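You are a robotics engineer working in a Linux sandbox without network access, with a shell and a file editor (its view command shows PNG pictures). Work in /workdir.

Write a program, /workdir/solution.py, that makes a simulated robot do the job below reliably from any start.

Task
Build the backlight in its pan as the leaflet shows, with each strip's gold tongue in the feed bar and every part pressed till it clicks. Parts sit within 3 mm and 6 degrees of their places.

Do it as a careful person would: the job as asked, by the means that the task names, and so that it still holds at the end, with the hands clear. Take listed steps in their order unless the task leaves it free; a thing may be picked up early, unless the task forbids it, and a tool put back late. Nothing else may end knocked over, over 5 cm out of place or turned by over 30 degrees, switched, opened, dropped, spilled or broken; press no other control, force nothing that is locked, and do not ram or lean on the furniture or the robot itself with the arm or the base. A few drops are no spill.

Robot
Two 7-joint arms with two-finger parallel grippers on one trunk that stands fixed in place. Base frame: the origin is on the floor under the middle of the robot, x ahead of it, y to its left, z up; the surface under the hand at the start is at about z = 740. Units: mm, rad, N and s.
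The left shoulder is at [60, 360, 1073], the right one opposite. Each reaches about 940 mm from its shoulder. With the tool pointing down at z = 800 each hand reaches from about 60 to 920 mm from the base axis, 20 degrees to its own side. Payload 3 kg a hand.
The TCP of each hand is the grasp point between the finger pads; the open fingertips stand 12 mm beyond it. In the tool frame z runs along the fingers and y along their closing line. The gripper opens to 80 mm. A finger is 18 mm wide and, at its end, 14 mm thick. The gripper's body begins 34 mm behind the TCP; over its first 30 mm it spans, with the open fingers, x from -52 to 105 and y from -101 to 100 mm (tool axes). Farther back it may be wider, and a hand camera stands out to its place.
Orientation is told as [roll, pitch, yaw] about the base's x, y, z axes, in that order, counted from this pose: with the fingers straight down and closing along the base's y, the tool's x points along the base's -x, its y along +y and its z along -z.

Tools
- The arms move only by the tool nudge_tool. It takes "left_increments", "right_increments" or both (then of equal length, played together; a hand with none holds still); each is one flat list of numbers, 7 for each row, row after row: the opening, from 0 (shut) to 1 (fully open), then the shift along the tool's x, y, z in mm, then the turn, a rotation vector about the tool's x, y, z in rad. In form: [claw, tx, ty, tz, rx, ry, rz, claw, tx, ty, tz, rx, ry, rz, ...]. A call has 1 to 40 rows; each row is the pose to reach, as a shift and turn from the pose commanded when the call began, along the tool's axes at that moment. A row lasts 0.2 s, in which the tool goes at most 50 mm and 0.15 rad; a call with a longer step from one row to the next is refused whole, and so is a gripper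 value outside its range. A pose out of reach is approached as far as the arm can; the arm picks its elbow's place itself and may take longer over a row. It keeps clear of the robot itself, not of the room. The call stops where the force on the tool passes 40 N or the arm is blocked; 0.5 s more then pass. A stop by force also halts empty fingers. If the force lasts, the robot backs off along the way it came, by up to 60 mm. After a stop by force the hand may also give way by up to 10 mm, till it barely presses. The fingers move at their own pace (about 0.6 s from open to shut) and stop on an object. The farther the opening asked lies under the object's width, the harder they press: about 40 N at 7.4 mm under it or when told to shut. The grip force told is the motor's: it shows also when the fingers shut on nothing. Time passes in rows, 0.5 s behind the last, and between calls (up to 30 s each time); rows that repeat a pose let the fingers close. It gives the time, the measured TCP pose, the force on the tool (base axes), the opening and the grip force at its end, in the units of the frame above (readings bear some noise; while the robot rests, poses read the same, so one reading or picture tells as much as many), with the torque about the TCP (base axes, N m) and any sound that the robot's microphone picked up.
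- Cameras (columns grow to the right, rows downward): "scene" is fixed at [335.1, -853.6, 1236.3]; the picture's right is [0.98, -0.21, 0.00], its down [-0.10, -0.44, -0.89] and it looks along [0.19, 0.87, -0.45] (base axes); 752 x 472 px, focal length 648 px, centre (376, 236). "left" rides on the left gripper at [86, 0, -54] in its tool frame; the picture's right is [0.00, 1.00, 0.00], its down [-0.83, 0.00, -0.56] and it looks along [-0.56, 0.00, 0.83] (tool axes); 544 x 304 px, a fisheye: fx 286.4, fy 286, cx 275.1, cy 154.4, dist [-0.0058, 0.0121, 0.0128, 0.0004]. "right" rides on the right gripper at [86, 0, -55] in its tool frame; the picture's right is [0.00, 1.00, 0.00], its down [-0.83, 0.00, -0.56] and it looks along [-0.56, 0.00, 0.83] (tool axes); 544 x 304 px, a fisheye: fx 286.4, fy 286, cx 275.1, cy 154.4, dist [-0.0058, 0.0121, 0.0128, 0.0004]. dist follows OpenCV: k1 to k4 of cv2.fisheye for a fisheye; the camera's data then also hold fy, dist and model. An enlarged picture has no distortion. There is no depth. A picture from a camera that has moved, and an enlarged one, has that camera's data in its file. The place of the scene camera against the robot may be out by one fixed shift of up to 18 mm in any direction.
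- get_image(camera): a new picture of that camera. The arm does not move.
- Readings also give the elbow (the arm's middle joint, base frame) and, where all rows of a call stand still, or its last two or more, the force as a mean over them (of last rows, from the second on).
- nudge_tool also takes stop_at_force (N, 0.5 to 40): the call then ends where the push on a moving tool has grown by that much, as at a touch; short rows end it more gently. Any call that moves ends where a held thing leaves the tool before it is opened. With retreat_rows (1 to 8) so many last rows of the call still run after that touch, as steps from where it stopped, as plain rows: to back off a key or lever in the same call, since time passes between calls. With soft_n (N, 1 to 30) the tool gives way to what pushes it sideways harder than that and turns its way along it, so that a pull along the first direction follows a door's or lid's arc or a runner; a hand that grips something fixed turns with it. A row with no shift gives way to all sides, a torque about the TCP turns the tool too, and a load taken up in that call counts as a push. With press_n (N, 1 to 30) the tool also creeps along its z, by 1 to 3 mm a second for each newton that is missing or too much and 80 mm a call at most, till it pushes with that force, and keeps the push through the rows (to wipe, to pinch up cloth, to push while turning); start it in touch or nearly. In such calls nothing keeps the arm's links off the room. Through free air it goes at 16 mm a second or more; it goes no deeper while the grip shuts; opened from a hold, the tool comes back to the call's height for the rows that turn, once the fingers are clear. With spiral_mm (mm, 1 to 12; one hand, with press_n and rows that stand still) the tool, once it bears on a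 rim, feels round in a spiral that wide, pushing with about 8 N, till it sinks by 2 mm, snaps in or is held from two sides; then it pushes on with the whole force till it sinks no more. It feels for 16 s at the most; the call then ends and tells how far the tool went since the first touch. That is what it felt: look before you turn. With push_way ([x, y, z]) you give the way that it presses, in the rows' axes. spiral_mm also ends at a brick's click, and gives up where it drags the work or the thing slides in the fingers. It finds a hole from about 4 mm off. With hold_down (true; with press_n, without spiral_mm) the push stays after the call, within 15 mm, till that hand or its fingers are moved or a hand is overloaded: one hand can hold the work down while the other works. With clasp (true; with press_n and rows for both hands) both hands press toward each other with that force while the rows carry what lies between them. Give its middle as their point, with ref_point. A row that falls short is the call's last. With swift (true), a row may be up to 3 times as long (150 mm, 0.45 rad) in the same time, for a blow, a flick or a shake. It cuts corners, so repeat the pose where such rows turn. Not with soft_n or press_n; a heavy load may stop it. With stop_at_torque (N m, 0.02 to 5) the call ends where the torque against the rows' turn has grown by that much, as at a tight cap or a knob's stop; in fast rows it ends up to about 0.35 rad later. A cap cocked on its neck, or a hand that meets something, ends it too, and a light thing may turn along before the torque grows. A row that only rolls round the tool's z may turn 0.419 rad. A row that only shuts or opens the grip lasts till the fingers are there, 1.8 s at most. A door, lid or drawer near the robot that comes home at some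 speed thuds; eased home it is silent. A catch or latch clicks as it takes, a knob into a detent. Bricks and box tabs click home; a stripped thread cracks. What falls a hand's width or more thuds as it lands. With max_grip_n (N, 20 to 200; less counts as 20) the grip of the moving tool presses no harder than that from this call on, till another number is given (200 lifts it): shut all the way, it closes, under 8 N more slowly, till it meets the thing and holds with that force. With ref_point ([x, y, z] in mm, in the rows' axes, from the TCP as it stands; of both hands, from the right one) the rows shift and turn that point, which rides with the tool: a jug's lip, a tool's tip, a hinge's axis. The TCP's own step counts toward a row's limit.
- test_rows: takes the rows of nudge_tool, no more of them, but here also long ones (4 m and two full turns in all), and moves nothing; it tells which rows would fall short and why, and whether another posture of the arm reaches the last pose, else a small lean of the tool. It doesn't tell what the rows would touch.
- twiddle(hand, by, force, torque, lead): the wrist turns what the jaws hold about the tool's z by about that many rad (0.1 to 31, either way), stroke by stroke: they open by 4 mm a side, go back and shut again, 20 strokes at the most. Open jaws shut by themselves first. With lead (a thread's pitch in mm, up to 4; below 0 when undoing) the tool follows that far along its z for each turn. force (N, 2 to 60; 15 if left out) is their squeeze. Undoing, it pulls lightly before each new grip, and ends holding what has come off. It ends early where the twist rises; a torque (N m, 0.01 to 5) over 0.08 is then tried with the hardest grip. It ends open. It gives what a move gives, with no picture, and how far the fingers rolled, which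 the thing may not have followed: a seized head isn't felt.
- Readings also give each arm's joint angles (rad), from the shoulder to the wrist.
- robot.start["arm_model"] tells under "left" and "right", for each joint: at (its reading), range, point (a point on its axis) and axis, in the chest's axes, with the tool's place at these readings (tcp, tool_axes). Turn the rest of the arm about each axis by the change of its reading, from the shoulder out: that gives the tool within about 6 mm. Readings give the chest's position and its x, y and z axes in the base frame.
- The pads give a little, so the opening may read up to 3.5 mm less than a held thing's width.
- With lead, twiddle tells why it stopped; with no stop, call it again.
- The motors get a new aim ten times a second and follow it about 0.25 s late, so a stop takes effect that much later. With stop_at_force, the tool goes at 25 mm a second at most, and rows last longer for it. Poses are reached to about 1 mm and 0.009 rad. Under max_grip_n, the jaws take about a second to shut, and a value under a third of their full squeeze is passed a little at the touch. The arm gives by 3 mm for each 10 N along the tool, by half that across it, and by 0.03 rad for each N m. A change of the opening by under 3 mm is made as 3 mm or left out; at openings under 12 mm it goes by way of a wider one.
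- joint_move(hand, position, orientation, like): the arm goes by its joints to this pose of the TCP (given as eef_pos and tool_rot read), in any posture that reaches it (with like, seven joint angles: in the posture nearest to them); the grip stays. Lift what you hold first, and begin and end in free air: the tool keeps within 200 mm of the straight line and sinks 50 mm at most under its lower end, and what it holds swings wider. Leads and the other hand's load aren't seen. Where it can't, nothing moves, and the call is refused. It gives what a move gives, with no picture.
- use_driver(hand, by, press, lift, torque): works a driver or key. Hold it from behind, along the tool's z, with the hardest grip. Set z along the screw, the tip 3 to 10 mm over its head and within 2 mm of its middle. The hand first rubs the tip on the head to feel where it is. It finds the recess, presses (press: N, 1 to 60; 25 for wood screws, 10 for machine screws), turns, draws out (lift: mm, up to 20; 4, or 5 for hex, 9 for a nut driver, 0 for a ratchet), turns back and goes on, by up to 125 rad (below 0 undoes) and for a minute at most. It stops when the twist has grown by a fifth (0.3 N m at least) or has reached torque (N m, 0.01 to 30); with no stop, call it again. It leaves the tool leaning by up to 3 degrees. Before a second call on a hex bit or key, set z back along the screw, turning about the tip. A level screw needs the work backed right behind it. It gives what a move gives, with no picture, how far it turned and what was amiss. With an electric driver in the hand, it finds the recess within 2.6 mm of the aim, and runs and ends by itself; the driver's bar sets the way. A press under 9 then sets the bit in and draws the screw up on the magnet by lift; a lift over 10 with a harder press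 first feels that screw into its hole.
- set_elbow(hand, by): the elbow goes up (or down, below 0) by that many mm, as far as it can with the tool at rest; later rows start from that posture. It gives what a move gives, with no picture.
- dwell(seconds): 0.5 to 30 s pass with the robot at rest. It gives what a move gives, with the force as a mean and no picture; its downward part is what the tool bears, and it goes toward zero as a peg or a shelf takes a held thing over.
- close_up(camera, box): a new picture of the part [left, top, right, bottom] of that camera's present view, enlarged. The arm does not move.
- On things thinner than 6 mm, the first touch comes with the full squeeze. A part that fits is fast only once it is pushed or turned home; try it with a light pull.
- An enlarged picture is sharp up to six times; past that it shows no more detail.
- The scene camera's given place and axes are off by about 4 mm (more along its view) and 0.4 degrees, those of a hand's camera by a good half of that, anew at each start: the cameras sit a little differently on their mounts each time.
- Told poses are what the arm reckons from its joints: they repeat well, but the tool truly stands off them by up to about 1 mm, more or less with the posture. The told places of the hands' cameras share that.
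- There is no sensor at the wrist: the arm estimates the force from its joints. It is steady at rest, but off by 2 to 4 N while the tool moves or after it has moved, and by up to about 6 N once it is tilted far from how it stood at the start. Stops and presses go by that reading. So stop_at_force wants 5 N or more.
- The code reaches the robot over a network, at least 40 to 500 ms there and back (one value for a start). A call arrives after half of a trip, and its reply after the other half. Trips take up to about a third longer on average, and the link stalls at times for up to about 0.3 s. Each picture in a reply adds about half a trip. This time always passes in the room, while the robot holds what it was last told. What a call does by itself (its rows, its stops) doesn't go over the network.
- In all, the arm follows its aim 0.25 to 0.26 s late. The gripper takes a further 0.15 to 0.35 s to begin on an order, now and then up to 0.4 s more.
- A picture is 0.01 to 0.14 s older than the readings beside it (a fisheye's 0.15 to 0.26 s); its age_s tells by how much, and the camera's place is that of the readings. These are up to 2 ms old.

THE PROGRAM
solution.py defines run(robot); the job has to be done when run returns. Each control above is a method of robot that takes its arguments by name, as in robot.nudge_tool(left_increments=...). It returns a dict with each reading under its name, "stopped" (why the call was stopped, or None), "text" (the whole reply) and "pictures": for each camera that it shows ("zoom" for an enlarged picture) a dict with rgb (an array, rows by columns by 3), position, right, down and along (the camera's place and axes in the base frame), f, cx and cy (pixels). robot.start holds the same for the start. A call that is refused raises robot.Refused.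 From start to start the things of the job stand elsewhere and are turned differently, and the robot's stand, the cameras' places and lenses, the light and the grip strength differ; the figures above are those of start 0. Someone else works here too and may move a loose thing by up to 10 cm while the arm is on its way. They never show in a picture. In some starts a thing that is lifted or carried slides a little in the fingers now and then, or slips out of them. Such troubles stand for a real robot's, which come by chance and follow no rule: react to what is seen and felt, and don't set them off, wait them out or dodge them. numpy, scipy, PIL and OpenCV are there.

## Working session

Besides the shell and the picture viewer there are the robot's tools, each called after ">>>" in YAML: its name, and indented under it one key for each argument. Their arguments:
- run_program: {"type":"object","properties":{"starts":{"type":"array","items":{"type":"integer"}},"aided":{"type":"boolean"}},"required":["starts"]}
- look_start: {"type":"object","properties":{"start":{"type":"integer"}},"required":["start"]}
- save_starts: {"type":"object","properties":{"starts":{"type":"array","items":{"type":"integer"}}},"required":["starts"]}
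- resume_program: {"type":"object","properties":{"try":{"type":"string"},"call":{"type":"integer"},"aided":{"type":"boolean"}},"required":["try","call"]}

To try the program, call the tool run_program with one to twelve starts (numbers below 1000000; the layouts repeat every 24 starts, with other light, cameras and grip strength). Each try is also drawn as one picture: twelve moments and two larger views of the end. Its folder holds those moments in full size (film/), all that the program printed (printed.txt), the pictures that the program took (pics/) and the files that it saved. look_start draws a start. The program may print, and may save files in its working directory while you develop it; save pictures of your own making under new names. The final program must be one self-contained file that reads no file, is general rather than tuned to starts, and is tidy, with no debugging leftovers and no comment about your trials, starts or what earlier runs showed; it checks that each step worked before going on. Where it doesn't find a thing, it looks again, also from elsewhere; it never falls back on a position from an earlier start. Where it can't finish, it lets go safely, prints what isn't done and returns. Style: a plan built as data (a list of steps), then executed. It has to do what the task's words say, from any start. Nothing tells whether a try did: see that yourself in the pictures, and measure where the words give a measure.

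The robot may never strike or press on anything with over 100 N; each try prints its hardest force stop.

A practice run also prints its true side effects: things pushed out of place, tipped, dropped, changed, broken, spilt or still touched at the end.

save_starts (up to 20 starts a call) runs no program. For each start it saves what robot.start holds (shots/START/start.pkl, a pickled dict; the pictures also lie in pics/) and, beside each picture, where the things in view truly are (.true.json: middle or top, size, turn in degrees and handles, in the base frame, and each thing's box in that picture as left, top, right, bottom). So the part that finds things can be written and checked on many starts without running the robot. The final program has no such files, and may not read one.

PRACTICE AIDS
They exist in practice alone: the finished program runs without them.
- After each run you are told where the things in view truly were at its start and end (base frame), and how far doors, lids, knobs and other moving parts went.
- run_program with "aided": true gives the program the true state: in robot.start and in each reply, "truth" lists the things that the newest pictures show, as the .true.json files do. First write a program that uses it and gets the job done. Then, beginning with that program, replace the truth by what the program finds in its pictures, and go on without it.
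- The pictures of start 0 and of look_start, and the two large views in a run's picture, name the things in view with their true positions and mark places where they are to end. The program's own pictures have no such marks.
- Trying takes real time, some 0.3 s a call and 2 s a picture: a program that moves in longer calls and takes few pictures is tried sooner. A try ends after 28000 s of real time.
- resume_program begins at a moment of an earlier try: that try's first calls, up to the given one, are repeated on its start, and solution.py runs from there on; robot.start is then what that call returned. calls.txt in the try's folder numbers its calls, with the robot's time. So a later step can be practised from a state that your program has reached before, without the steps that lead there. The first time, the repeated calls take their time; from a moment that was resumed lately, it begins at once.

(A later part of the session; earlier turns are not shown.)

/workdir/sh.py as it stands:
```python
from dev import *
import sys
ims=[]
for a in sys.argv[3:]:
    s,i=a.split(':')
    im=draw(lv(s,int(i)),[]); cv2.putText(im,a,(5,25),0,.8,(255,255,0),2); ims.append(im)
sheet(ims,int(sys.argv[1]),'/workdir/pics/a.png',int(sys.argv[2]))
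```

>>> run_program:
  starts: [165,168,169,170,171,172,175,176,177,179,180,183]

```text
start 165: the program ran to its end; ended at 532 s after 283 calls; force stops 0; side effects: none; picture: runs/030_start165/film.png
truly, at the start (base frame, mm): green feed bar middle [319.0, 140.0, 769.0], turned 0.0 degrees; short light strip middle [489.0, 204.0, 768.0], turned 0.0 degrees; short light strip middle [489.0, 250.0, 768.0], turned -180.0 degrees; short light strip middle [489.0, 296.0, 768.0], turned 0.0 degrees; short light strip middle [489.0, -184.0, 768.0], turned -180.0 degrees; white support pin middle [287.0, 116.0, 763.0], turned -25.0 degrees; white support pin middle [352.0, -259.0, 763.0], turned 22.0 degrees; white support pin middle [284.0, 76.0, 763.0], turned 84.0 degrees; white support pin middle [328.0, -93.0, 763.0], turned 107.0 degrees; white support pin middle [287.0, -47.0, 763.0], turned -174.0 degrees; black end rail middle [487.0, -232.0, 758.0], turned -90.0 degrees; black end rail middle [487.0, -278.0, 758.0], turned -90.0 degrees; orange dust blower middle [632.0, -355.0, 792.0], turned -90.0 degrees; green polish jar middle [322.0, 362.0, 769.0], turned -90.0 degrees; red screen brush middle [318.0, 422.0, 785.0], turned -90.0 degrees; purple screen cloth middle [463.0, -400.0, 759.0], its own corners [[395.0, -309.0, 759.0], [468.0, -391.0, 741.0], [516.0, -445.0, 741.0], [491.0, -297.0, 740.0]], 24% lying open
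truly, at the end (base frame, mm): green feed bar middle [484.0, 136.0, 765.0], turned 90.0 degrees; short light strip middle [412.0, 8.0, 768.0], turned -90.0 degrees; short light strip middle [508.0, 8.0, 768.0], turned -90.0 degrees; short light strip middle [556.0, 8.0, 768.0], turned -90.0 degrees; short light strip middle [460.0, 8.0, 768.0], turned -90.0 degrees; white support pin middle [287.0, 116.0, 763.0], turned -25.0 degrees; white support pin middle [352.0, -259.0, 763.0], turned 22.0 degrees; white support pin middle [284.0, 76.0, 763.0], turned 84.0 degrees; white support pin middle [328.0, -93.0, 763.0], turned 107.0 degrees; white support pin middle [287.0, -47.0, 763.0], turned -174.0 degrees; black end rail middle [487.0, -232.0, 758.0], turned -90.0 degrees; black end rail middle [487.0, -278.0, 758.0], turned -90.0 degrees; red screen brush middle [318.0, 422.0, 785.0], turned -90.0 degrees; yellow swab tube middle [318.0, -398.0, 780.0], turned -90.0 degrees; blue screen spray middle [322.0, -340.0, 795.0], turned -90.0 degrees; green polish jar middle [322.0, 362.0, 769.0], turned -90.0 degrees
light strip at (72, -2) of the pan: TEST DROP at [57. 60. 55.]
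light strip at (-24, -2) of the pan: TEST DROP at [ -23. -100.   55.]
light strip at (-72, -2) of the pan: TEST DROP at [-67.  12.  55.]
Not done: support pin at (48, 75) of the pan; support pin at (48, -85) of the pan; support pin at (0, -5) of the pan; support pin at (-48, 75) of the pan; support pin at (-48, -85) of the pan; end rail at (0, 152) of the pan; end rail at (0, -152) of the pan
seated 5 real 684 cpu 62

start 168: the program ran to its end; ended at 596 s after 286 calls; force stops 0; side effects: none; picture: runs/030_start168/film.png
truly, at the start (base frame, mm): green feed bar middle [469.0, 40.0, 769.0], turned 0.0 degrees; short light strip middle [639.0, 104.0, 768.0], turned 0.0 degrees; short light strip middle [639.0, 150.0, 768.0], turned -180.0 degrees; short light strip middle [639.0, 196.0, 768.0], turned 0.0 degrees; short light strip middle [639.0, -284.0, 768.0], turned -180.0 degrees; white support pin middle [450.0, -289.0, 760.0], turned -145.0 degrees; white support pin middle [503.0, 43.0, 763.0], turned 81.0 degrees; white support pin middle [443.0, -80.0, 763.0], turned 1.0 degrees; white support pin middle [512.0, -132.0, 763.0], turned 133.0 degrees; white support pin middle [472.0, -364.0, 763.0], turned -75.0 degrees; black end rail middle [637.0, -332.0, 758.0], turned -90.0 degrees; black end rail middle [637.0, -378.0, 758.0], turned -90.0 degrees; green polish jar middle [472.0, 262.0, 769.0], turned -90.0 degrees; red screen brush middle [468.0, 322.0, 785.0], turned -90.0 degrees; backlight pan middle [635.0, -90.0, 765.0], turned -90.0 degrees; blue screen spray middle [472.0, -440.0, 795.0], turned -90.0 degrees
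truly, at the end (base frame, mm): green feed bar middle [635.0, 37.0, 765.0], turned 91.0 degrees; short light strip middle [563.0, -91.0, 768.0], turned -90.0 degrees; short light strip middle [611.0, -91.0, 768.0], turned -90.0 degrees; short light strip middle [659.0, -91.0, 768.0], turned -90.0 degrees; short light strip middle [707.0, -91.0, 768.0], turned -90.0 degrees; white support pin middle [450.0, -289.0, 760.0], turned -145.0 degrees; white support pin middle [503.0, 43.0, 763.0], turned 81.0 degrees; white support pin middle [443.0, -80.0, 763.0], turned 1.0 degrees; white support pin middle [512.0, -132.0, 763.0], turned 133.0 degrees; white support pin middle [472.0, -364.0, 763.0], turned -75.0 degrees; black end rail middle [637.0, -332.0, 758.0], turned -90.0 degrees; black end rail middle [637.0, -378.0, 758.0], turned -90.0 degrees; blue screen spray middle [472.0, -440.0, 795.0], turned -90.0 degrees; yellow swab tube middle [468.0, -498.0, 780.0], turned -90.0 degrees; red screen brush middle [468.0, 322.0, 785.0], turned -90.0 degrees; grey replacement remote middle [537.0, 555.0, 749.0], turned 2.0 degrees
feed bar at (0, 126) of the pan: TEST DROP at [-95. 116.  55.]
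light strip at (-24, -2) of the pan: TEST DROP at [  3. 133.  55.]
light strip at (-72, -2) of the pan: TEST DROP at [-61.  26.  55.]
Not done: support pin at (48, 75) of the pan; support pin at (48, -85) of the pan; support pin at (0, -5) of the pan; support pin at (-48, 75) of the pan; support pin at (-48, -85) of the pan; end rail at (0, 152) of the pan; end rail at (0, -152) of the pan
seated 5 real 834 cpu 73

start 169: the program ran to its end; ended at 1251 s after 631 calls; force stops 1, the hardest at 60 N; side effects: none; picture: runs/030_start169/film.png
truly, at the start (base frame, mm): green feed bar middle [419.0, -10.0, 769.0], turned 0.0 degrees; short light strip middle [589.0, 54.0, 768.0], turned 0.0 degrees; short light strip middle [589.0, 100.0, 768.0], turned -180.0 degrees; short light strip middle [589.0, 146.0, 768.0], turned 0.0 degrees; short light strip middle [589.0, -334.0, 768.0], turned -180.0 degrees; white support pin middle [440.0, -133.0, 763.0], turned 5.0 degrees; white support pin middle [447.0, -371.0, 763.0], turned -178.0 degrees; white support pin middle [454.0, -232.0, 763.0], turned -103.0 degrees; white support pin middle [385.0, -51.0, 763.0], turned 92.0 degrees; white support pin middle [453.0, -191.0, 763.0], turned -60.0 degrees; black end rail middle [587.0, -382.0, 758.0], turned -90.0 degrees; black end rail middle [587.0, -428.0, 758.0], turned -90.0 degrees; blue screen spray middle [422.0, -490.0, 795.0], turned -90.0 degrees; yellow swab tube middle [418.0, -548.0, 780.0], turned -90.0 degrees; green polish jar middle [422.0, 212.0, 769.0], turned -90.0 degrees; backlight pan middle [585.0, -140.0, 765.0], turned -90.0 degrees
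truly, at the end (base frame, mm): green feed bar middle [538.0, -10.0, 777.0], turned -90.0 degrees; short light strip middle [587.0, 37.0, 768.0], turned 0.0 degrees; short light strip middle [610.0, -138.0, 773.0], turned -90.0 degrees; short light strip middle [595.0, 56.0, 769.0], turned -32.0 degrees; short light strip middle [565.0, -142.0, 781.0], turned -91.0 degrees; white support pin middle [445.0, -139.0, 758.0], turned -33.0 degrees; white support pin middle [451.0, -377.0, 759.0], turned 158.0 degrees; white support pin middle [417.0, -223.0, 760.0], turned 71.0 degrees; white support pin middle [390.0, -57.0, 759.0], turned 151.0 degrees; white support pin middle [450.0, -188.0, 758.0], turned -11.0 degrees; black end rail middle [584.0, -399.0, 758.0], turned -90.0 degrees; black end rail middle [585.0, -445.0, 758.0], turned -90.0 degrees; blue screen spray middle [422.0, -490.0, 795.0], turned -90.0 degrees; yellow swab tube middle [418.0, -548.0, 780.0], turned -90.0 degrees; grey replacement remote middle [487.0, 505.0, 749.0], turned 2.0 degrees; red screen brush middle [418.0, 272.0, 785.0], turned -90.0 degrees
light strip at (72, -2) of the pan: TEST DROP at [ 43. 102.  55.]
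light strip at (-24, -2) of the pan: TEST DROP at [-23. 192.  55.]
light strip at (-24, -2) of the pan: the right arm was stopped in row 4 (right hand): the force on the tool passed its limit at 60 N (the readings are from after the stop); the commanded pose is now the measured one
light strip at (-24, -2) of the pan: TEST DROP at [-24.  25.  55.]
light strip at (-24, -2) of the pan: the light strip does not go into its seat
light strip at (-24, -2) of the pan: the light strip does not go into its seat
light strip at (-24, -2) of the pan: the light strip does not go into its seat
Not done: light strip at (-24, -2) of the pan; light strip at (-72, -2) of the pan; support pin at (48, 75) of the pan; support pin at (48, -85) of the pan; support pin at (0, -5) of the pan; support pin at (-48, 75) of the pan; support pin at (-48, -85) of the pan; end rail at (0, 152) of the pan; end rail at (0, -152) of the pan
seated 3 real 1634 cpu 97

start 170: the program ran to its end; ended at 609 s after 270 calls; force stops 0; side effects: none; picture: runs/030_start170/film.png
truly, at the start (base frame, mm): green feed bar middle [319.0, 40.0, 769.0], turned 0.0 degrees; short light strip middle [489.0, 104.0, 768.0], turned 0.0 degrees; short light strip middle [489.0, 150.0, 768.0], turned -180.0 degrees; short light strip middle [489.0, 196.0, 768.0], turned 0.0 degrees; short light strip middle [489.0, -284.0, 768.0], turned -180.0 degrees; white support pin middle [288.0, -9.0, 763.0], turned -94.0 degrees; white support pin middle [359.0, -244.0, 763.0], turned -108.0 degrees; white support pin middle [375.0, -360.0, 763.0], turned 87.0 degrees; white support pin middle [350.0, -144.0, 763.0], turned 156.0 degrees; white support pin middle [266.0, -224.0, 746.0],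 turned 88.0 degrees; black end rail middle [487.0, -332.0, 758.0], turned -90.0 degrees; black end rail middle [565.0, -369.0, 758.0], turned 94.0 degrees; backlight leaflet middle [732.0, -90.0, 885.0], turned -90.0 degrees; screen care caddy middle [502.0, 335.0, 755.0], turned -90.0 degrees; caddy leaflet middle [747.0, 440.0, 873.0], turned -90.0 degrees; orange dust blower middle [632.0, -455.0, 792.0], turned -90.0 degrees
truly, at the end (base frame, mm): green feed bar middle [485.0, 37.0, 765.0], turned -90.0 degrees; short light strip middle [413.0, -91.0, 768.0], turned -90.0 degrees; short light strip middle [461.0, -91.0, 768.0], turned -90.0 degrees; short light strip middle [557.0, -92.0, 768.0], turned -90.0 degrees; short light strip middle [509.0, -91.0, 768.0], turned -90.0 degrees; white support pin middle [288.0, -9.0, 763.0], turned -94.0 degrees; white support pin middle [359.0, -244.0, 763.0], turned -108.0 degrees; white support pin middle [375.0, -360.0, 763.0], turned 87.0 degrees; white support pin middle [350.0, -144.0, 763.0], turned 156.0 degrees; white support pin middle [266.0, -224.0, 746.0], turned 88.0 degrees; black end rail middle [487.0, -332.0, 758.0], turned -90.0 degrees; black end rail middle [565.0, -369.0, 758.0], turned 94.0 degrees; blue screen spray middle [322.0, -440.0, 795.0], turned -90.0 degrees; yellow swab tube middle [318.0, -498.0, 780.0], turned -90.0 degrees; grey replacement remote middle [387.0, 555.0, 749.0], turned 2.0 degrees; purple screen cloth middle [463.0, -500.0, 759.0], its own corners [[395.0, -409.0, 759.0], [468.0, -491.0, 741.0], [516.0, -545.0, 741.0], [492.0, -397.0, 740.0]], 24% lying open
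feed bar at (0, 126) of the pan: TEST DROP at [-12. 126.  55.]
light strip at (-24, -2) of the pan: TEST DROP at [ 21. 194.  55.]
light strip at (-72, -2) of the pan: TEST DROP at [-23. 124.  55.]
Not done: support pin at (48, 75) of the pan; support pin at (48, -85) of the pan; support pin at (0, -5) of the pan; support pin at (-48, 75) of the pan; support pin at (-48, -85) of the pan; end rail at (0, 152) of the pan; end rail at (0, -152) of the pan
seated 5 real 816 cpu 82

start 171: the program ran to its end; ended at 487 s after 245 calls; force stops 0; side effects: none; picture: runs/030_start171/film.png
truly, at the start (base frame, mm): green feed bar middle [319.0, 140.0, 769.0], turned 0.0 degrees; short light strip middle [489.0, 204.0, 768.0], turned 0.0 degrees; short light strip middle [489.0, 250.0, 768.0], turned -180.0 degrees; short light strip middle [489.0, 296.0, 768.0], turned 0.0 degrees; short light strip middle [489.0, -184.0, 768.0], turned -180.0 degrees; white support pin middle [358.0, 142.0, 763.0], turned -28.0 degrees; white support pin middle [334.0, 8.0, 763.0], turned -62.0 degrees; white support pin middle [345.0, -33.0, 763.0], turned 90.0 degrees; white support pin middle [292.0, -53.0, 763.0], turned 176.0 degrees; white support pin middle [364.0, -95.0, 763.0], turned -89.0 degrees; black end rail middle [487.0, -232.0, 758.0], turned -90.0 degrees; black end rail middle [487.0, -278.0, 758.0], turned -90.0 degrees; backlight pan middle [485.0, 10.0, 765.0], turned -90.0 degrees; green job board middle [557.0, 10.0, 752.0], turned -90.0 degrees; screen care caddy middle [502.0, 435.0, 755.0], turned -90.0 degrees; backlight leaflet middle [732.0, 10.0, 885.0], turned -90.0 degrees
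truly, at the end (base frame, mm): green feed bar middle [485.0, 136.0, 765.0], turned 90.0 degrees; short light strip middle [413.0, 8.0, 768.0], turned -90.0 degrees; short light strip middle [509.0, 8.0, 768.0], turned -90.0 degrees; short light strip middle [557.0, 8.0, 768.0], turned -90.0 degrees; short light strip middle [461.0, 8.0, 768.0], turned -90.0 degrees; white support pin middle [358.0, 142.0, 763.0], turned -28.0 degrees; white support pin middle [334.0, 8.0, 763.0], turned -62.0 degrees; white support pin middle [345.0, -33.0, 763.0], turned 90.0 degrees; white support pin middle [292.0, -53.0, 763.0], turned 176.0 degrees; white support pin middle [364.0, -95.0, 763.0], turned -89.0 degrees; black end rail middle [487.0, -232.0, 758.0], turned -90.0 degrees; black end rail middle [487.0, -278.0, 758.0], turned -90.0 degrees; red screen brush middle [318.0, 422.0, 785.0], turned -90.0 degrees; yellow swab tube middle [318.0, -398.0, 780.0], turned -90.0 degrees; blue screen spray middle [322.0, -340.0, 795.0], turned -90.0 degrees; green polish jar middle [322.0, 362.0, 769.0], turned -90.0 degrees
feed bar at (0, 126) of the pan: TEST DROP at [-83. 128.  55.]
light strip at (-24, -2) of the pan: TEST DROP at [-23. -77.  55.]
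Not done: support pin at (48, 75) of the pan; support pin at (48, -85) of the pan; support pin at (0, -5) of the pan; support pin at (-48, 75) of the pan; support pin at (-48, -85) of the pan; end rail at (0, 152) of the pan; end rail at (0, -152) of the pan
seated 5 real 693 cpu 56

start 172: the program ran to its end; ended at 761 s after 377 calls; force stops 0; side effects: none; picture: runs/030_start172/film.png
truly, at the start (base frame, mm): green feed bar middle [469.0, 140.0, 769.0], turned 0.0 degrees; short light strip middle [639.0, 204.0, 768.0], turned 0.0 degrees; short light strip middle [639.0, 250.0, 768.0], turned 180.0 degrees; short light strip middle [639.0, 296.0, 768.0], turned 0.0 degrees; short light strip middle [639.0, -184.0, 768.0], turned 180.0 degrees; white support pin middle [512.0, 163.0, 763.0], turned 22.0 degrees; white support pin middle [511.0, -58.0, 763.0], turned 63.0 degrees; white support pin middle [519.0, -258.0, 763.0], turned -65.0 degrees; white support pin middle [515.0, -96.0, 763.0], turned 37.0 degrees; white support pin middle [472.0, -133.0, 763.0], turned 84.0 degrees; black end rail middle [637.0, -232.0, 758.0], turned -90.0 degrees; black end rail middle [637.0, -278.0, 758.0], turned -90.0 degrees; blue screen spray middle [472.0, -340.0, 795.0], turned -90.0 degrees; green polish jar middle [472.0, 362.0, 769.0], turned -90.0 degrees; red screen brush middle [468.0, 422.0, 785.0], turned -90.0 degrees; yellow swab tube middle [468.0, -398.0, 780.0], turned -90.0 degrees
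truly, at the end (base frame, mm): green feed bar middle [635.0, 136.0, 765.0], turned 90.0 degrees; short light strip middle [611.0, 8.0, 768.0], turned -90.0 degrees; short light strip middle [659.0, 8.0, 768.0], turned -90.0 degrees; short light strip middle [707.0, 8.0, 768.0], turned -90.0 degrees; short light strip middle [563.0, 8.0, 768.0], turned -90.0 degrees; white support pin middle [512.0, 163.0, 763.0], turned 22.0 degrees; white support pin middle [511.0, -58.0, 763.0], turned 63.0 degrees; white support pin middle [519.0, -258.0, 763.0], turned -65.0 degrees; white support pin middle [515.0, -96.0, 763.0], turned 37.0 degrees; white support pin middle [472.0, -133.0, 763.0], turned 84.0 degrees; black end rail middle [637.0, -232.0, 758.0], turned -90.0 degrees; black end rail middle [637.0, -278.0, 758.0], turned -90.0 degrees; red screen brush middle [468.0, 422.0, 785.0], turned -90.0 degrees; yellow swab tube middle [468.0, -398.0, 780.0], turned -90.0 degrees; blue screen spray middle [472.0, -340.0, 795.0], turned -90.0 degrees; green polish jar middle [472.0, 362.0, 769.0], turned -90.0 degrees
feed bar at (0, 126) of the pan: TEST DROP at [-24. 127.  55.]
light strip at (-24, -2) of the pan: TEST DROP at [-23. 121.  55.]
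light strip at (-24, -2) of the pan: the light strip does not go into its seat
light strip at (-24, -2) of the pan: TEST DROP at [15. 27. 63.]
Not done: support pin at (48, 75) of the pan; support pin at (48, -85) of the pan; support pin at (0, -5) of the pan; support pin at (-48, 75) of the pan; support pin at (-48, -85) of the pan; end rail at (0, 152) of the pan; end rail at (0, -152) of the pan
seated 5 real 1036 cpu 96

start 175: the program ran to its end; ended at 484 s after 248 calls; force stops 0; side effects: none; picture: runs/030_start175/film.png
truly, at the start (base frame, mm): green feed bar middle [469.0, 140.0, 769.0], turned 0.0 degrees; short light strip middle [639.0, 204.0, 768.0], turned 0.0 degrees; short light strip middle [639.0, 250.0, 768.0], turned 180.0 degrees; short light strip middle [639.0, 296.0, 768.0], turned 0.0 degrees; short light strip middle [639.0, -184.0, 768.0], turned 180.0 degrees; white support pin middle [449.0, -66.0, 763.0], turned 67.0 degrees; white support pin middle [475.0, 26.0, 763.0], turned 157.0 degrees; white support pin middle [497.0, -73.0, 763.0], turned 103.0 degrees; white support pin middle [514.0, 50.0, 763.0], turned -106.0 degrees; white support pin middle [505.0, -103.0, 763.0], turned -24.0 degrees; black end rail middle [637.0, -232.0, 758.0], turned -90.0 degrees; black end rail middle [637.0, -278.0, 758.0], turned -90.0 degrees; green polish jar middle [472.0, 362.0, 769.0], turned -90.0 degrees; red screen brush middle [468.0, 422.0, 785.0], turned -90.0 degrees; blue screen spray middle [472.0, -340.0, 795.0], turned -90.0 degrees; backlight pan middle [635.0, 10.0, 765.0], turned -90.0 degrees
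truly, at the end (base frame, mm): green feed bar middle [635.0, 136.0, 765.0], turned 90.0 degrees; short light strip middle [563.0, 9.0, 768.0], turned -90.0 degrees; short light strip middle [659.0, 8.0, 768.0], turned -90.0 degrees; short light strip middle [707.0, 8.0, 768.0], turned -90.0 degrees; short light strip middle [611.0, 8.0, 768.0], turned -90.0 degrees; white support pin middle [449.0, -66.0, 763.0], turned 67.0 degrees; white support pin middle [475.0, 26.0, 763.0], turned 157.0 degrees; white support pin middle [497.0, -73.0, 763.0], turned 103.0 degrees; white support pin middle [514.0, 50.0, 763.0], turned -106.0 degrees; white support pin middle [505.0, -103.0, 763.0], turned -24.0 degrees; black end rail middle [637.0, -232.0, 758.0], turned -90.0 degrees; black end rail middle [637.0, -278.0, 758.0], turned -90.0 degrees; red screen brush middle [468.0, 422.0, 785.0], turned -90.0 degrees; yellow swab tube middle [468.0, -398.0, 780.0], turned -90.0 degrees; blue screen spray middle [472.0, -340.0, 795.0], turned -90.0 degrees; green polish jar middle [472.0, 362.0, 769.0], turned -90.0 degrees
light strip at (72, -2) of the pan: TEST DROP at [ 19. 224.  55.]
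light strip at (24, -2) of the pan: TEST DROP at [26. 86. 55.]
Not done: support pin at (48, 75) of the pan; support pin at (48, -85) of the pan; support pin at (0, -5) of the pan; support pin at (-48, 75) of the pan; support pin at (-48, -85) of the pan; end rail at (0, 152) of the pan; end rail at (0, -152) of the pan
seated 5 real 647 cpu 53

start 176: the program ran to its end; ended at 495 s after 266 calls; force stops 0; side effects: none; picture: runs/030_start176/film.png
truly, at the start (base frame, mm): green feed bar middle [319.0, 90.0, 769.0], turned 0.0 degrees; short light strip middle [489.0, 154.0, 768.0], turned 0.0 degrees; short light strip middle [489.0, 200.0, 768.0], turned -180.0 degrees; short light strip middle [489.0, 246.0, 768.0], turned 0.0 degrees; short light strip middle [489.0, -234.0, 768.0], turned -180.0 degrees; white support pin middle [341.0, -54.0, 763.0], turned -9.0 degrees; white support pin middle [326.0, -196.0, 763.0], turned 31.0 degrees; white support pin middle [363.0, -129.0, 763.0], turned -18.0 degrees; white support pin middle [285.0, -178.0, 763.0], turned 58.0 degrees; white support pin middle [362.0, -158.0, 763.0], turned -87.0 degrees; black end rail middle [487.0, -282.0, 758.0], turned -90.0 degrees; black end rail middle [487.0, -328.0, 758.0], turned -90.0 degrees; blue screen spray middle [322.0, -390.0, 795.0], turned -90.0 degrees; backlight pan middle [485.0, -40.0, 765.0], turned -90.0 degrees; orange dust blower middle [632.0, -405.0, 792.0], turned -90.0 degrees; purple screen cloth middle [463.0, -450.0, 759.0], its own corners [[395.0, -359.0, 759.0], [468.0, -441.0, 741.0], [516.0, -495.0, 741.0], [492.0, -347.0, 740.0]], 24% lying open
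truly, at the end (base frame, mm): green feed bar middle [485.0, 86.0, 765.0], turned 90.0 degrees; short light strip middle [413.0, -42.0, 768.0], turned -90.0 degrees; short light strip middle [461.0, -42.0, 768.0], turned -90.0 degrees; short light strip middle [557.0, -42.0, 768.0], turned -90.0 degrees; short light strip middle [509.0, -42.0, 768.0], turned -90.0 degrees; white support pin middle [341.0, -54.0, 763.0], turned -9.0 degrees; white support pin middle [326.0, -196.0, 763.0], turned 31.0 degrees; white support pin middle [363.0, -129.0, 763.0], turned -18.0 degrees; white support pin middle [285.0, -178.0, 763.0], turned 58.0 degrees; white support pin middle [362.0, -158.0, 763.0], turned -87.0 degrees; black end rail middle [487.0, -282.0, 758.0], turned -90.0 degrees; black end rail middle [487.0, -328.0, 758.0], turned -90.0 degrees; yellow swab tube middle [318.0, -448.0, 780.0], turned -90.0 degrees; blue screen spray middle [322.0, -390.0, 795.0], turned -90.0 degrees; red screen brush middle [318.0, 372.0, 785.0], turned -90.0 degrees; purple screen cloth middle [463.0, -450.0, 759.0], its own corners [[395.0, -359.0, 759.0], [468.0, -441.0, 741.0], [516.0, -495.0, 741.0], [492.0, -347.0, 740.0]], 24% lying open
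feed bar at (0, 126) of the pan: TEST DROP at [-95. 128.  55.]
light strip at (24, -2) of the pan: TEST DROP at [ 14. -64.  55.]
Not done: support pin at (48, 75) of the pan; support pin at (48, -85) of the pan; support pin at (0, -5) of the pan; support pin at (-48, 75) of the pan; support pin at (-48, -85) of the pan; end rail at (0, 152) of the pan; end rail at (0, -152) of the pan
seated 5 real 683 cpu 55

start 177: the program ran to its end; ended at 567 s after 280 calls; force stops 0; side effects: none; picture: runs/030_start177/film.png
truly, at the start (base frame, mm): green feed bar middle [519.0, 190.0, 769.0], turned 0.0 degrees; short light strip middle [689.0, 254.0, 768.0], turned 0.0 degrees; short light strip middle [689.0, 300.0, 768.0], turned 180.0 degrees; short light strip middle [689.0, 346.0, 768.0], turned 0.0 degrees; short light strip middle [689.0, -134.0, 768.0], turned 180.0 degrees; white support pin middle [554.0, -37.0, 763.0], turned 97.0 degrees; white support pin middle [546.0, -83.0, 763.0], turned -39.0 degrees; white support pin middle [488.0, 25.0, 763.0], turned -128.0 degrees; white support pin middle [536.0, -188.0, 763.0], turned 76.0 degrees; white support pin middle [565.0, -221.0, 763.0], turned -11.0 degrees; black end rail middle [685.0, -172.0, 758.0], turned 83.0 degrees; black end rail middle [696.0, -228.0, 758.0], turned -94.0 degrees; blue screen spray middle [522.0, -290.0, 795.0], turned -90.0 degrees; green polish jar middle [522.0, 412.0, 769.0], turned -90.0 degrees; red screen brush middle [518.0, 472.0, 785.0], turned -90.0 degrees; yellow swab tube middle [518.0, -348.0, 780.0], turned -90.0 degrees
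truly, at the end (base frame, mm): green feed bar middle [684.0, 185.0, 765.0], turned 90.0 degrees; short light strip middle [660.0, 57.0, 768.0], turned -90.0 degrees; short light strip middle [708.0, 57.0, 768.0], turned -90.0 degrees; short light strip middle [756.0, 57.0, 768.0], turned -90.0 degrees; short light strip middle [612.0, 57.0, 768.0], turned -90.0 degrees; white support pin middle [554.0, -37.0, 763.0], turned 97.0 degrees; white support pin middle [546.0, -83.0, 763.0], turned -39.0 degrees; white support pin middle [488.0, 25.0, 763.0], turned -128.0 degrees; white support pin middle [536.0, -188.0, 763.0], turned 76.0 degrees; white support pin middle [565.0, -221.0, 763.0], turned -11.0 degrees; black end rail middle [685.0, -172.0, 758.0], turned 83.0 degrees; black end rail middle [696.0, -228.0, 758.0], turned -94.0 degrees; red screen brush middle [518.0, 472.0, 785.0], turned -90.0 degrees; green polish jar middle [522.0, 412.0, 769.0], turned -90.0 degrees; yellow swab tube middle [518.0, -348.0, 780.0], turned -90.0 degrees; blue screen spray middle [522.0, -290.0, 795.0], turned -90.0 degrees
light strip at (72, -2) of the pan: TEST DROP at [58. 60. 55.]
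light strip at (-24, -2) of the pan: TEST DROP at [-23. 121.  55.]
light strip at (-72, -2) of the pan: TEST DROP at [-56. -43.  55.]
Not done: support pin at (48, 75) of the pan; support pin at (48, -85) of the pan; support pin at (0, -5) of the pan; support pin at (-48, 75) of the pan; support pin at (-48, -85) of the pan; end rail at (0, 152) of the pan; end rail at (0, -152) of the pan
seated 5 real 761 cpu 66

start 179: the program ran to its end; ended at 535 s after 247 calls; force stops 0; side effects: none; picture: runs/030_start179/film.png
truly, at the start (base frame, mm): green feed bar middle [519.0, 40.0, 769.0], turned 0.0 degrees; short light strip middle [689.0, 104.0, 768.0], turned 0.0 degrees; short light strip middle [689.0, 150.0, 768.0], turned -180.0 degrees; short light strip middle [689.0, 196.0, 768.0], turned 0.0 degrees; short light strip middle [689.0, -284.0, 768.0], turned -180.0 degrees; white support pin middle [497.0, -153.0, 763.0], turned -30.0 degrees; white support pin middle [550.0, -35.0, 763.0], turned -6.0 degrees; white support pin middle [491.0, -303.0, 763.0], turned -159.0 degrees; white support pin middle [558.0, -108.0, 763.0], turned 172.0 degrees; white support pin middle [516.0, -374.0, 763.0], turned -138.0 degrees; black end rail middle [687.0, -332.0, 758.0], turned -90.0 degrees; black end rail middle [687.0, -378.0, 758.0], turned -90.0 degrees; green polish jar middle [522.0, 262.0, 769.0], turned -90.0 degrees; red screen brush middle [518.0, 322.0, 785.0], turned -90.0 degrees; blue screen spray middle [522.0, -440.0, 795.0], turned -90.0 degrees; screen care caddy middle [702.0, 335.0, 755.0], turned -90.0 degrees
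truly, at the end (base frame, mm): green feed bar middle [685.0, 37.0, 765.0], turned -90.0 degrees; short light strip middle [613.0, -91.0, 768.0], turned -90.0 degrees; short light strip middle [661.0, -91.0, 768.0], turned -90.0 degrees; short light strip middle [709.0, -91.0, 768.0], turned -90.0 degrees; short light strip middle [757.0, -91.0, 768.0], turned -90.0 degrees; white support pin middle [497.0, -153.0, 763.0], turned -30.0 degrees; white support pin middle [550.0, -35.0, 763.0], turned -6.0 degrees; white support pin middle [491.0, -303.0, 763.0], turned -159.0 degrees; white support pin middle [558.0, -108.0, 763.0], turned 172.0 degrees; white support pin middle [516.0, -374.0, 763.0], turned -138.0 degrees; black end rail middle [687.0, -332.0, 758.0], turned -90.0 degrees; black end rail middle [687.0, -378.0, 758.0], turned -90.0 degrees; yellow swab tube middle [518.0, -498.0, 780.0], turned -90.0 degrees; blue screen spray middle [522.0, -440.0, 795.0], turned -90.0 degrees; red screen brush middle [518.0, 322.0, 785.0], turned -90.0 degrees; grey replacement remote middle [587.0, 555.0, 749.0], turned 2.0 degrees
feed bar at (0, 126) of the pan: TEST DROP at [-71. 128.  55.]
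light strip at (-24, -2) of the pan: TEST DROP at [ -0. 118.  55.]
Not done: support pin at (48, 75) of the pan; support pin at (48, -85) of the pan; support pin at (0, -5) of the pan; support pin at (-48, 75) of the pan; support pin at (-48, -85) of the pan; end rail at (0, 152) of the pan; end rail at (0, -152) of the pan
seated 5 real 722 cpu 53

start 180: the program ran to its end; ended at 605 s after 306 calls; force stops 0; side effects: none; picture: runs/030_start180/film.png
truly, at the start (base frame, mm): green feed bar middle [369.0, 140.0, 769.0], turned 0.0 degrees; short light strip middle [539.0, 204.0, 768.0], turned 0.0 degrees; short light strip middle [539.0, 250.0, 768.0], turned 180.0 degrees; short light strip middle [539.0, 296.0, 768.0], turned 0.0 degrees; short light strip middle [539.0, -184.0, 768.0], turned 180.0 degrees; white support pin middle [406.0, -104.0, 763.0], turned 84.0 degrees; white support pin middle [382.0, -168.0, 763.0], turned -114.0 degrees; white support pin middle [342.0, -10.0, 763.0], turned 113.0 degrees; white support pin middle [406.0, 30.0, 763.0], turned 9.0 degrees; white support pin middle [377.0, 2.0, 763.0], turned 17.0 degrees; black end rail middle [537.0, -232.0, 758.0], turned -90.0 degrees; black end rail middle [537.0, -278.0, 758.0], turned -90.0 degrees; screen care caddy middle [552.0, 435.0, 755.0], turned -90.0 degrees; blue screen spray middle [372.0, -340.0, 795.0], turned -90.0 degrees; backlight pan middle [535.0, 10.0, 765.0], turned -90.0 degrees; purple screen cloth middle [513.0, -400.0, 759.0], its own corners [[445.0, -309.0, 759.0], [518.0, -392.0, 741.0], [566.0, -446.0, 741.0], [541.0, -297.0, 740.0]], 24% lying open
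truly, at the end (base frame, mm): green feed bar middle [535.0, 136.0, 765.0], turned -90.0 degrees; short light strip middle [463.0, 8.0, 768.0], turned -90.0 degrees; short light strip middle [559.0, 8.0, 768.0], turned -90.0 degrees; short light strip middle [607.0, 8.0, 768.0], turned -90.0 degrees; short light strip middle [511.0, 8.0, 768.0], turned -90.0 degrees; white support pin middle [406.0, -104.0, 763.0], turned 84.0 degrees; white support pin middle [382.0, -168.0, 763.0], turned -114.0 degrees; white support pin middle [342.0, -10.0, 763.0], turned 113.0 degrees; white support pin middle [397.0, -23.0, 759.0], turned -10.0 degrees; white support pin middle [377.0, 2.0, 763.0], turned 17.0 degrees; black end rail middle [537.0, -232.0, 758.0], turned -90.0 degrees; black end rail middle [537.0, -278.0, 758.0], turned -90.0 degrees; red screen brush middle [368.0, 422.0, 785.0], turned -90.0 degrees; yellow swab tube middle [368.0, -398.0, 780.0], turned -90.0 degrees; blue screen spray middle [372.0, -340.0, 795.0], turned -90.0 degrees; green polish jar middle [372.0, 362.0, 769.0], turned -90.0 degrees
feed bar at (0, 126) of the pan: TEST DROP at [-130.  129.   55.]
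light strip at (72, -2) of the pan: TEST DROP at [ 47. 102.  55.]
light strip at (-24, -2) of the pan: TEST DROP at [ -6. -53.  55.]
Not done: support pin at (48, 75) of the pan; support pin at (48, -85) of the pan; support pin at (0, -5) of the pan; support pin at (-48, 75) of the pan; support pin at (-48, -85) of the pan; end rail at (0, 152) of the pan; end rail at (0, -152) of the pan
seated 5 real 841 cpu 68

start 183: the program ran to its end; ended at 656 s after 312 calls; force stops 0; side effects: none; picture: runs/030_start183/film.png
truly, at the start (base frame, mm): green feed bar middle [419.0, 40.0, 769.0], turned 0.0 degrees; short light strip middle [589.0, 104.0, 768.0], turned 0.0 degrees; short light strip middle [589.0, 150.0, 768.0], turned -180.0 degrees; short light strip middle [589.0, 196.0, 768.0], turned 0.0 degrees; short light strip middle [589.0, -284.0, 768.0], turned -180.0 degrees; white support pin middle [384.0, -214.0, 763.0], turned -179.0 degrees; white support pin middle [411.0, -205.0, 763.0], turned -87.0 degrees; white support pin middle [456.0, -384.0, 763.0], turned 126.0 degrees; white support pin middle [434.0, -83.0, 763.0], turned 38.0 degrees; white support pin middle [461.0, -234.0, 763.0], turned 136.0 degrees; black end rail middle [587.0, -332.0, 758.0], turned -90.0 degrees; black end rail middle [587.0, -378.0, 758.0], turned -90.0 degrees; backlight pan middle [585.0, -90.0, 765.0], turned -90.0 degrees; blue screen spray middle [422.0, -440.0, 795.0], turned -90.0 degrees; green job board middle [657.0, -90.0, 752.0], turned -90.0 degrees; orange dust blower middle [732.0, -455.0, 792.0], turned -90.0 degrees
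truly, at the end (base frame, mm): green feed bar middle [585.0, 37.0, 765.0], turned -90.0 degrees; short light strip middle [513.0, -91.0, 768.0], turned -90.0 degrees; short light strip middle [561.0, -91.0, 768.0], turned -90.0 degrees; short light strip middle [609.0, -91.0, 768.0], turned -90.0 degrees; short light strip middle [657.0, -91.0, 768.0], turned -90.0 degrees; white support pin middle [384.0, -214.0, 763.0], turned -179.0 degrees; white support pin middle [411.0, -205.0, 763.0], turned -87.0 degrees; white support pin middle [456.0, -384.0, 763.0], turned 126.0 degrees; white support pin middle [434.0, -83.0, 763.0], turned 38.0 degrees; white support pin middle [461.0, -234.0, 763.0], turned 136.0 degrees; black end rail middle [587.0, -332.0, 758.0], turned -90.0 degrees; black end rail middle [587.0, -378.0, 758.0], turned -90.0 degrees; blue screen spray middle [422.0, -440.0, 795.0], turned -90.0 degrees; yellow swab tube middle [418.0, -498.0, 780.0], turned -90.0 degrees; red screen brush middle [418.0, 322.0, 785.0], turned -90.0 degrees; grey replacement remote middle [487.0, 555.0, 749.0], turned 2.0 degrees
light strip at (72, -2) of the pan: TEST DROP at [  27. -126.   55.]
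light strip at (-24, -2) of the pan: TEST DROP at [-11.  75.  55.]
light strip at (-72, -2) of the pan: TEST DROP at [-50.  54.  55.]
Not done: support pin at (48, 75) of the pan; support pin at (48, -85) of the pan; support pin at (0, -5) of the pan; support pin at (-48, 75) of the pan; support pin at (-48, -85) of the pan; end rail at (0, 152) of the pan; end rail at (0, -152) of the pan
seated 5 real 867 cpu 82
```

```bash
cd /workdir && ls && wc -l src/* && cat ctx.sh lg.sh && ./ctx.sh 030_169 3 12 2
```

```text
__pycache__
base.py
build.sh
cal.pkl
cal0.py
cr.py
ctx.sh
dev.py
dims.py
e1.py
ed.py
ff.py
lg.sh
mkres.py
p_survey.py
pics
q.py
rails.sh
runs
sh.py
shots
solution.py
src
src_014
src_016
src_017
src_018
src_022
st2.py
st3.py
start0
stats.py
sweep.py
t1.py
t10.py
t11.py
t12.py
t13.py
t14.py
t15.py
t16.py
t17.py
t18.py
t19.py
t2.py
t20.py
t21.py
t3.py
t4.py
t5.py
t6.py
t7.py
t8.py
t9.py
tt.py
vis.py
x_drop.py
x_drop2.py
x_flip.py
x_pins.py
x_probe.py
x_res.py
zs.py
   93 src/a_geom.py
  248 src/b_models.py
  155 src/c_view.py
  252 src/d_find.py
  161 src/e_arm.py
  174 src/f_bench.py
  435 src/g_job.py
    5 src/h_run.py
   39 src/z_dev.py
 1562 total
#!/bin/bash
# ctx.sh run nth_print before after
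n=$(grep -n PRINT runs/${1/_/_start}/log.txt | sed -n "$2p" | cut -d: -f1)
./lg.sh $1 $((n-$3)) $((n+${4:-0})) ${5:-140} | grep -vE "parked|untangled"
#!/bin/bash
# lg.sh run_start from to
sed -n "$2,$3p" runs/${1/_/_start}/log.txt | grep -v "EVENT nudge_tool None stopped" | cut -c1-${4:-150} | sed 's/  */ /g; s/\[ /[/g; s/ \]/]/g; s/ of the pan//; s/-0\. /0 /g; s/-0\.\]/0]/g'
[v37 c165] at [0.48 -0.28 0.3 1.66 -0.22 -3.61]
[v37 c166] gripped 14.8 [0 -0.28 -0.1 0 0 0.]
[v37 c169] PRINT light strip at (-24, -2): TEST DROP at [-23. 192. 55.]
[v47 c190] pan [0.12 0.32 0. 0. 0. -1.66] 0.74
[v47 c190] survey rail(2,-289,0) rail(2,-243,0) trip(3,194,13) trip(-1,181,23) pin(-132,-52,0) pin(-132,-94,0) pin(-139,-232,0) pin(-145
[v47 c190] light strip at (-24, -2)
[v47 c190] option 7.2 right [-54. 5.2] [43.97 152.35 31.95 2.57 0.07] [-24. -56. 16.7 1.57 0]
[v48 c194] pre [-0.15 0.76 -0.44 1.16 -2.22 -0.73] 1.0
[v48 c198] at [0.25 -0.7 -0.23 -3.52 -0.93 1.14]
[v48 c199] gripped 15.1 [-0.18 -0.79 0.2 -4.92 0.34 13.]
[v48 c201] PRINT light strip at (-24, -2): the right arm was stopped in row 4 (right hand): the force on the tool passed its limi
[v58 c233] pan [-0.12 0.35 0. 0. 0. -6.09] 0.09
```

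```bash
cd /workdir && sed -n 195,205p runs/030_start169/calls.txt | cut -c1-260; grep -n "c20[01]\]" runs/030_start169/log.txt | cut -c1-400; python sh.py 3 500 030_169:38 030_169:42 030_169:46 030_169:47 030_169:48 030_169:49
```

```text
195 439.2 s nudge_tool
196 441.6 s nudge_tool
197 443.1 s nudge_tool
198 445.3 s nudge_tool
199 447.4 s nudge_tool
200 449.5 s nudge_tool
201 451.1 s nudge_tool
202 453.4 s nudge_tool
203 454.8 s nudge_tool
204 456.3 s nudge_tool
205 457.8 s nudge_tool
61:[v48 c201] EVENT nudge_tool None stopped in row 4 (right hand): the force on the tool passed its limit at 60 N (the readings are from after the stop); the commanded pose is now the measured one
62:[v48 c201] PRINT light strip at (-24, -2) of the pan: the right arm was stopped in row 4 (right hand): the force on the tool passed its limit at 60 N (the readings are from after the stop); the commanded pose is now the measured one
```

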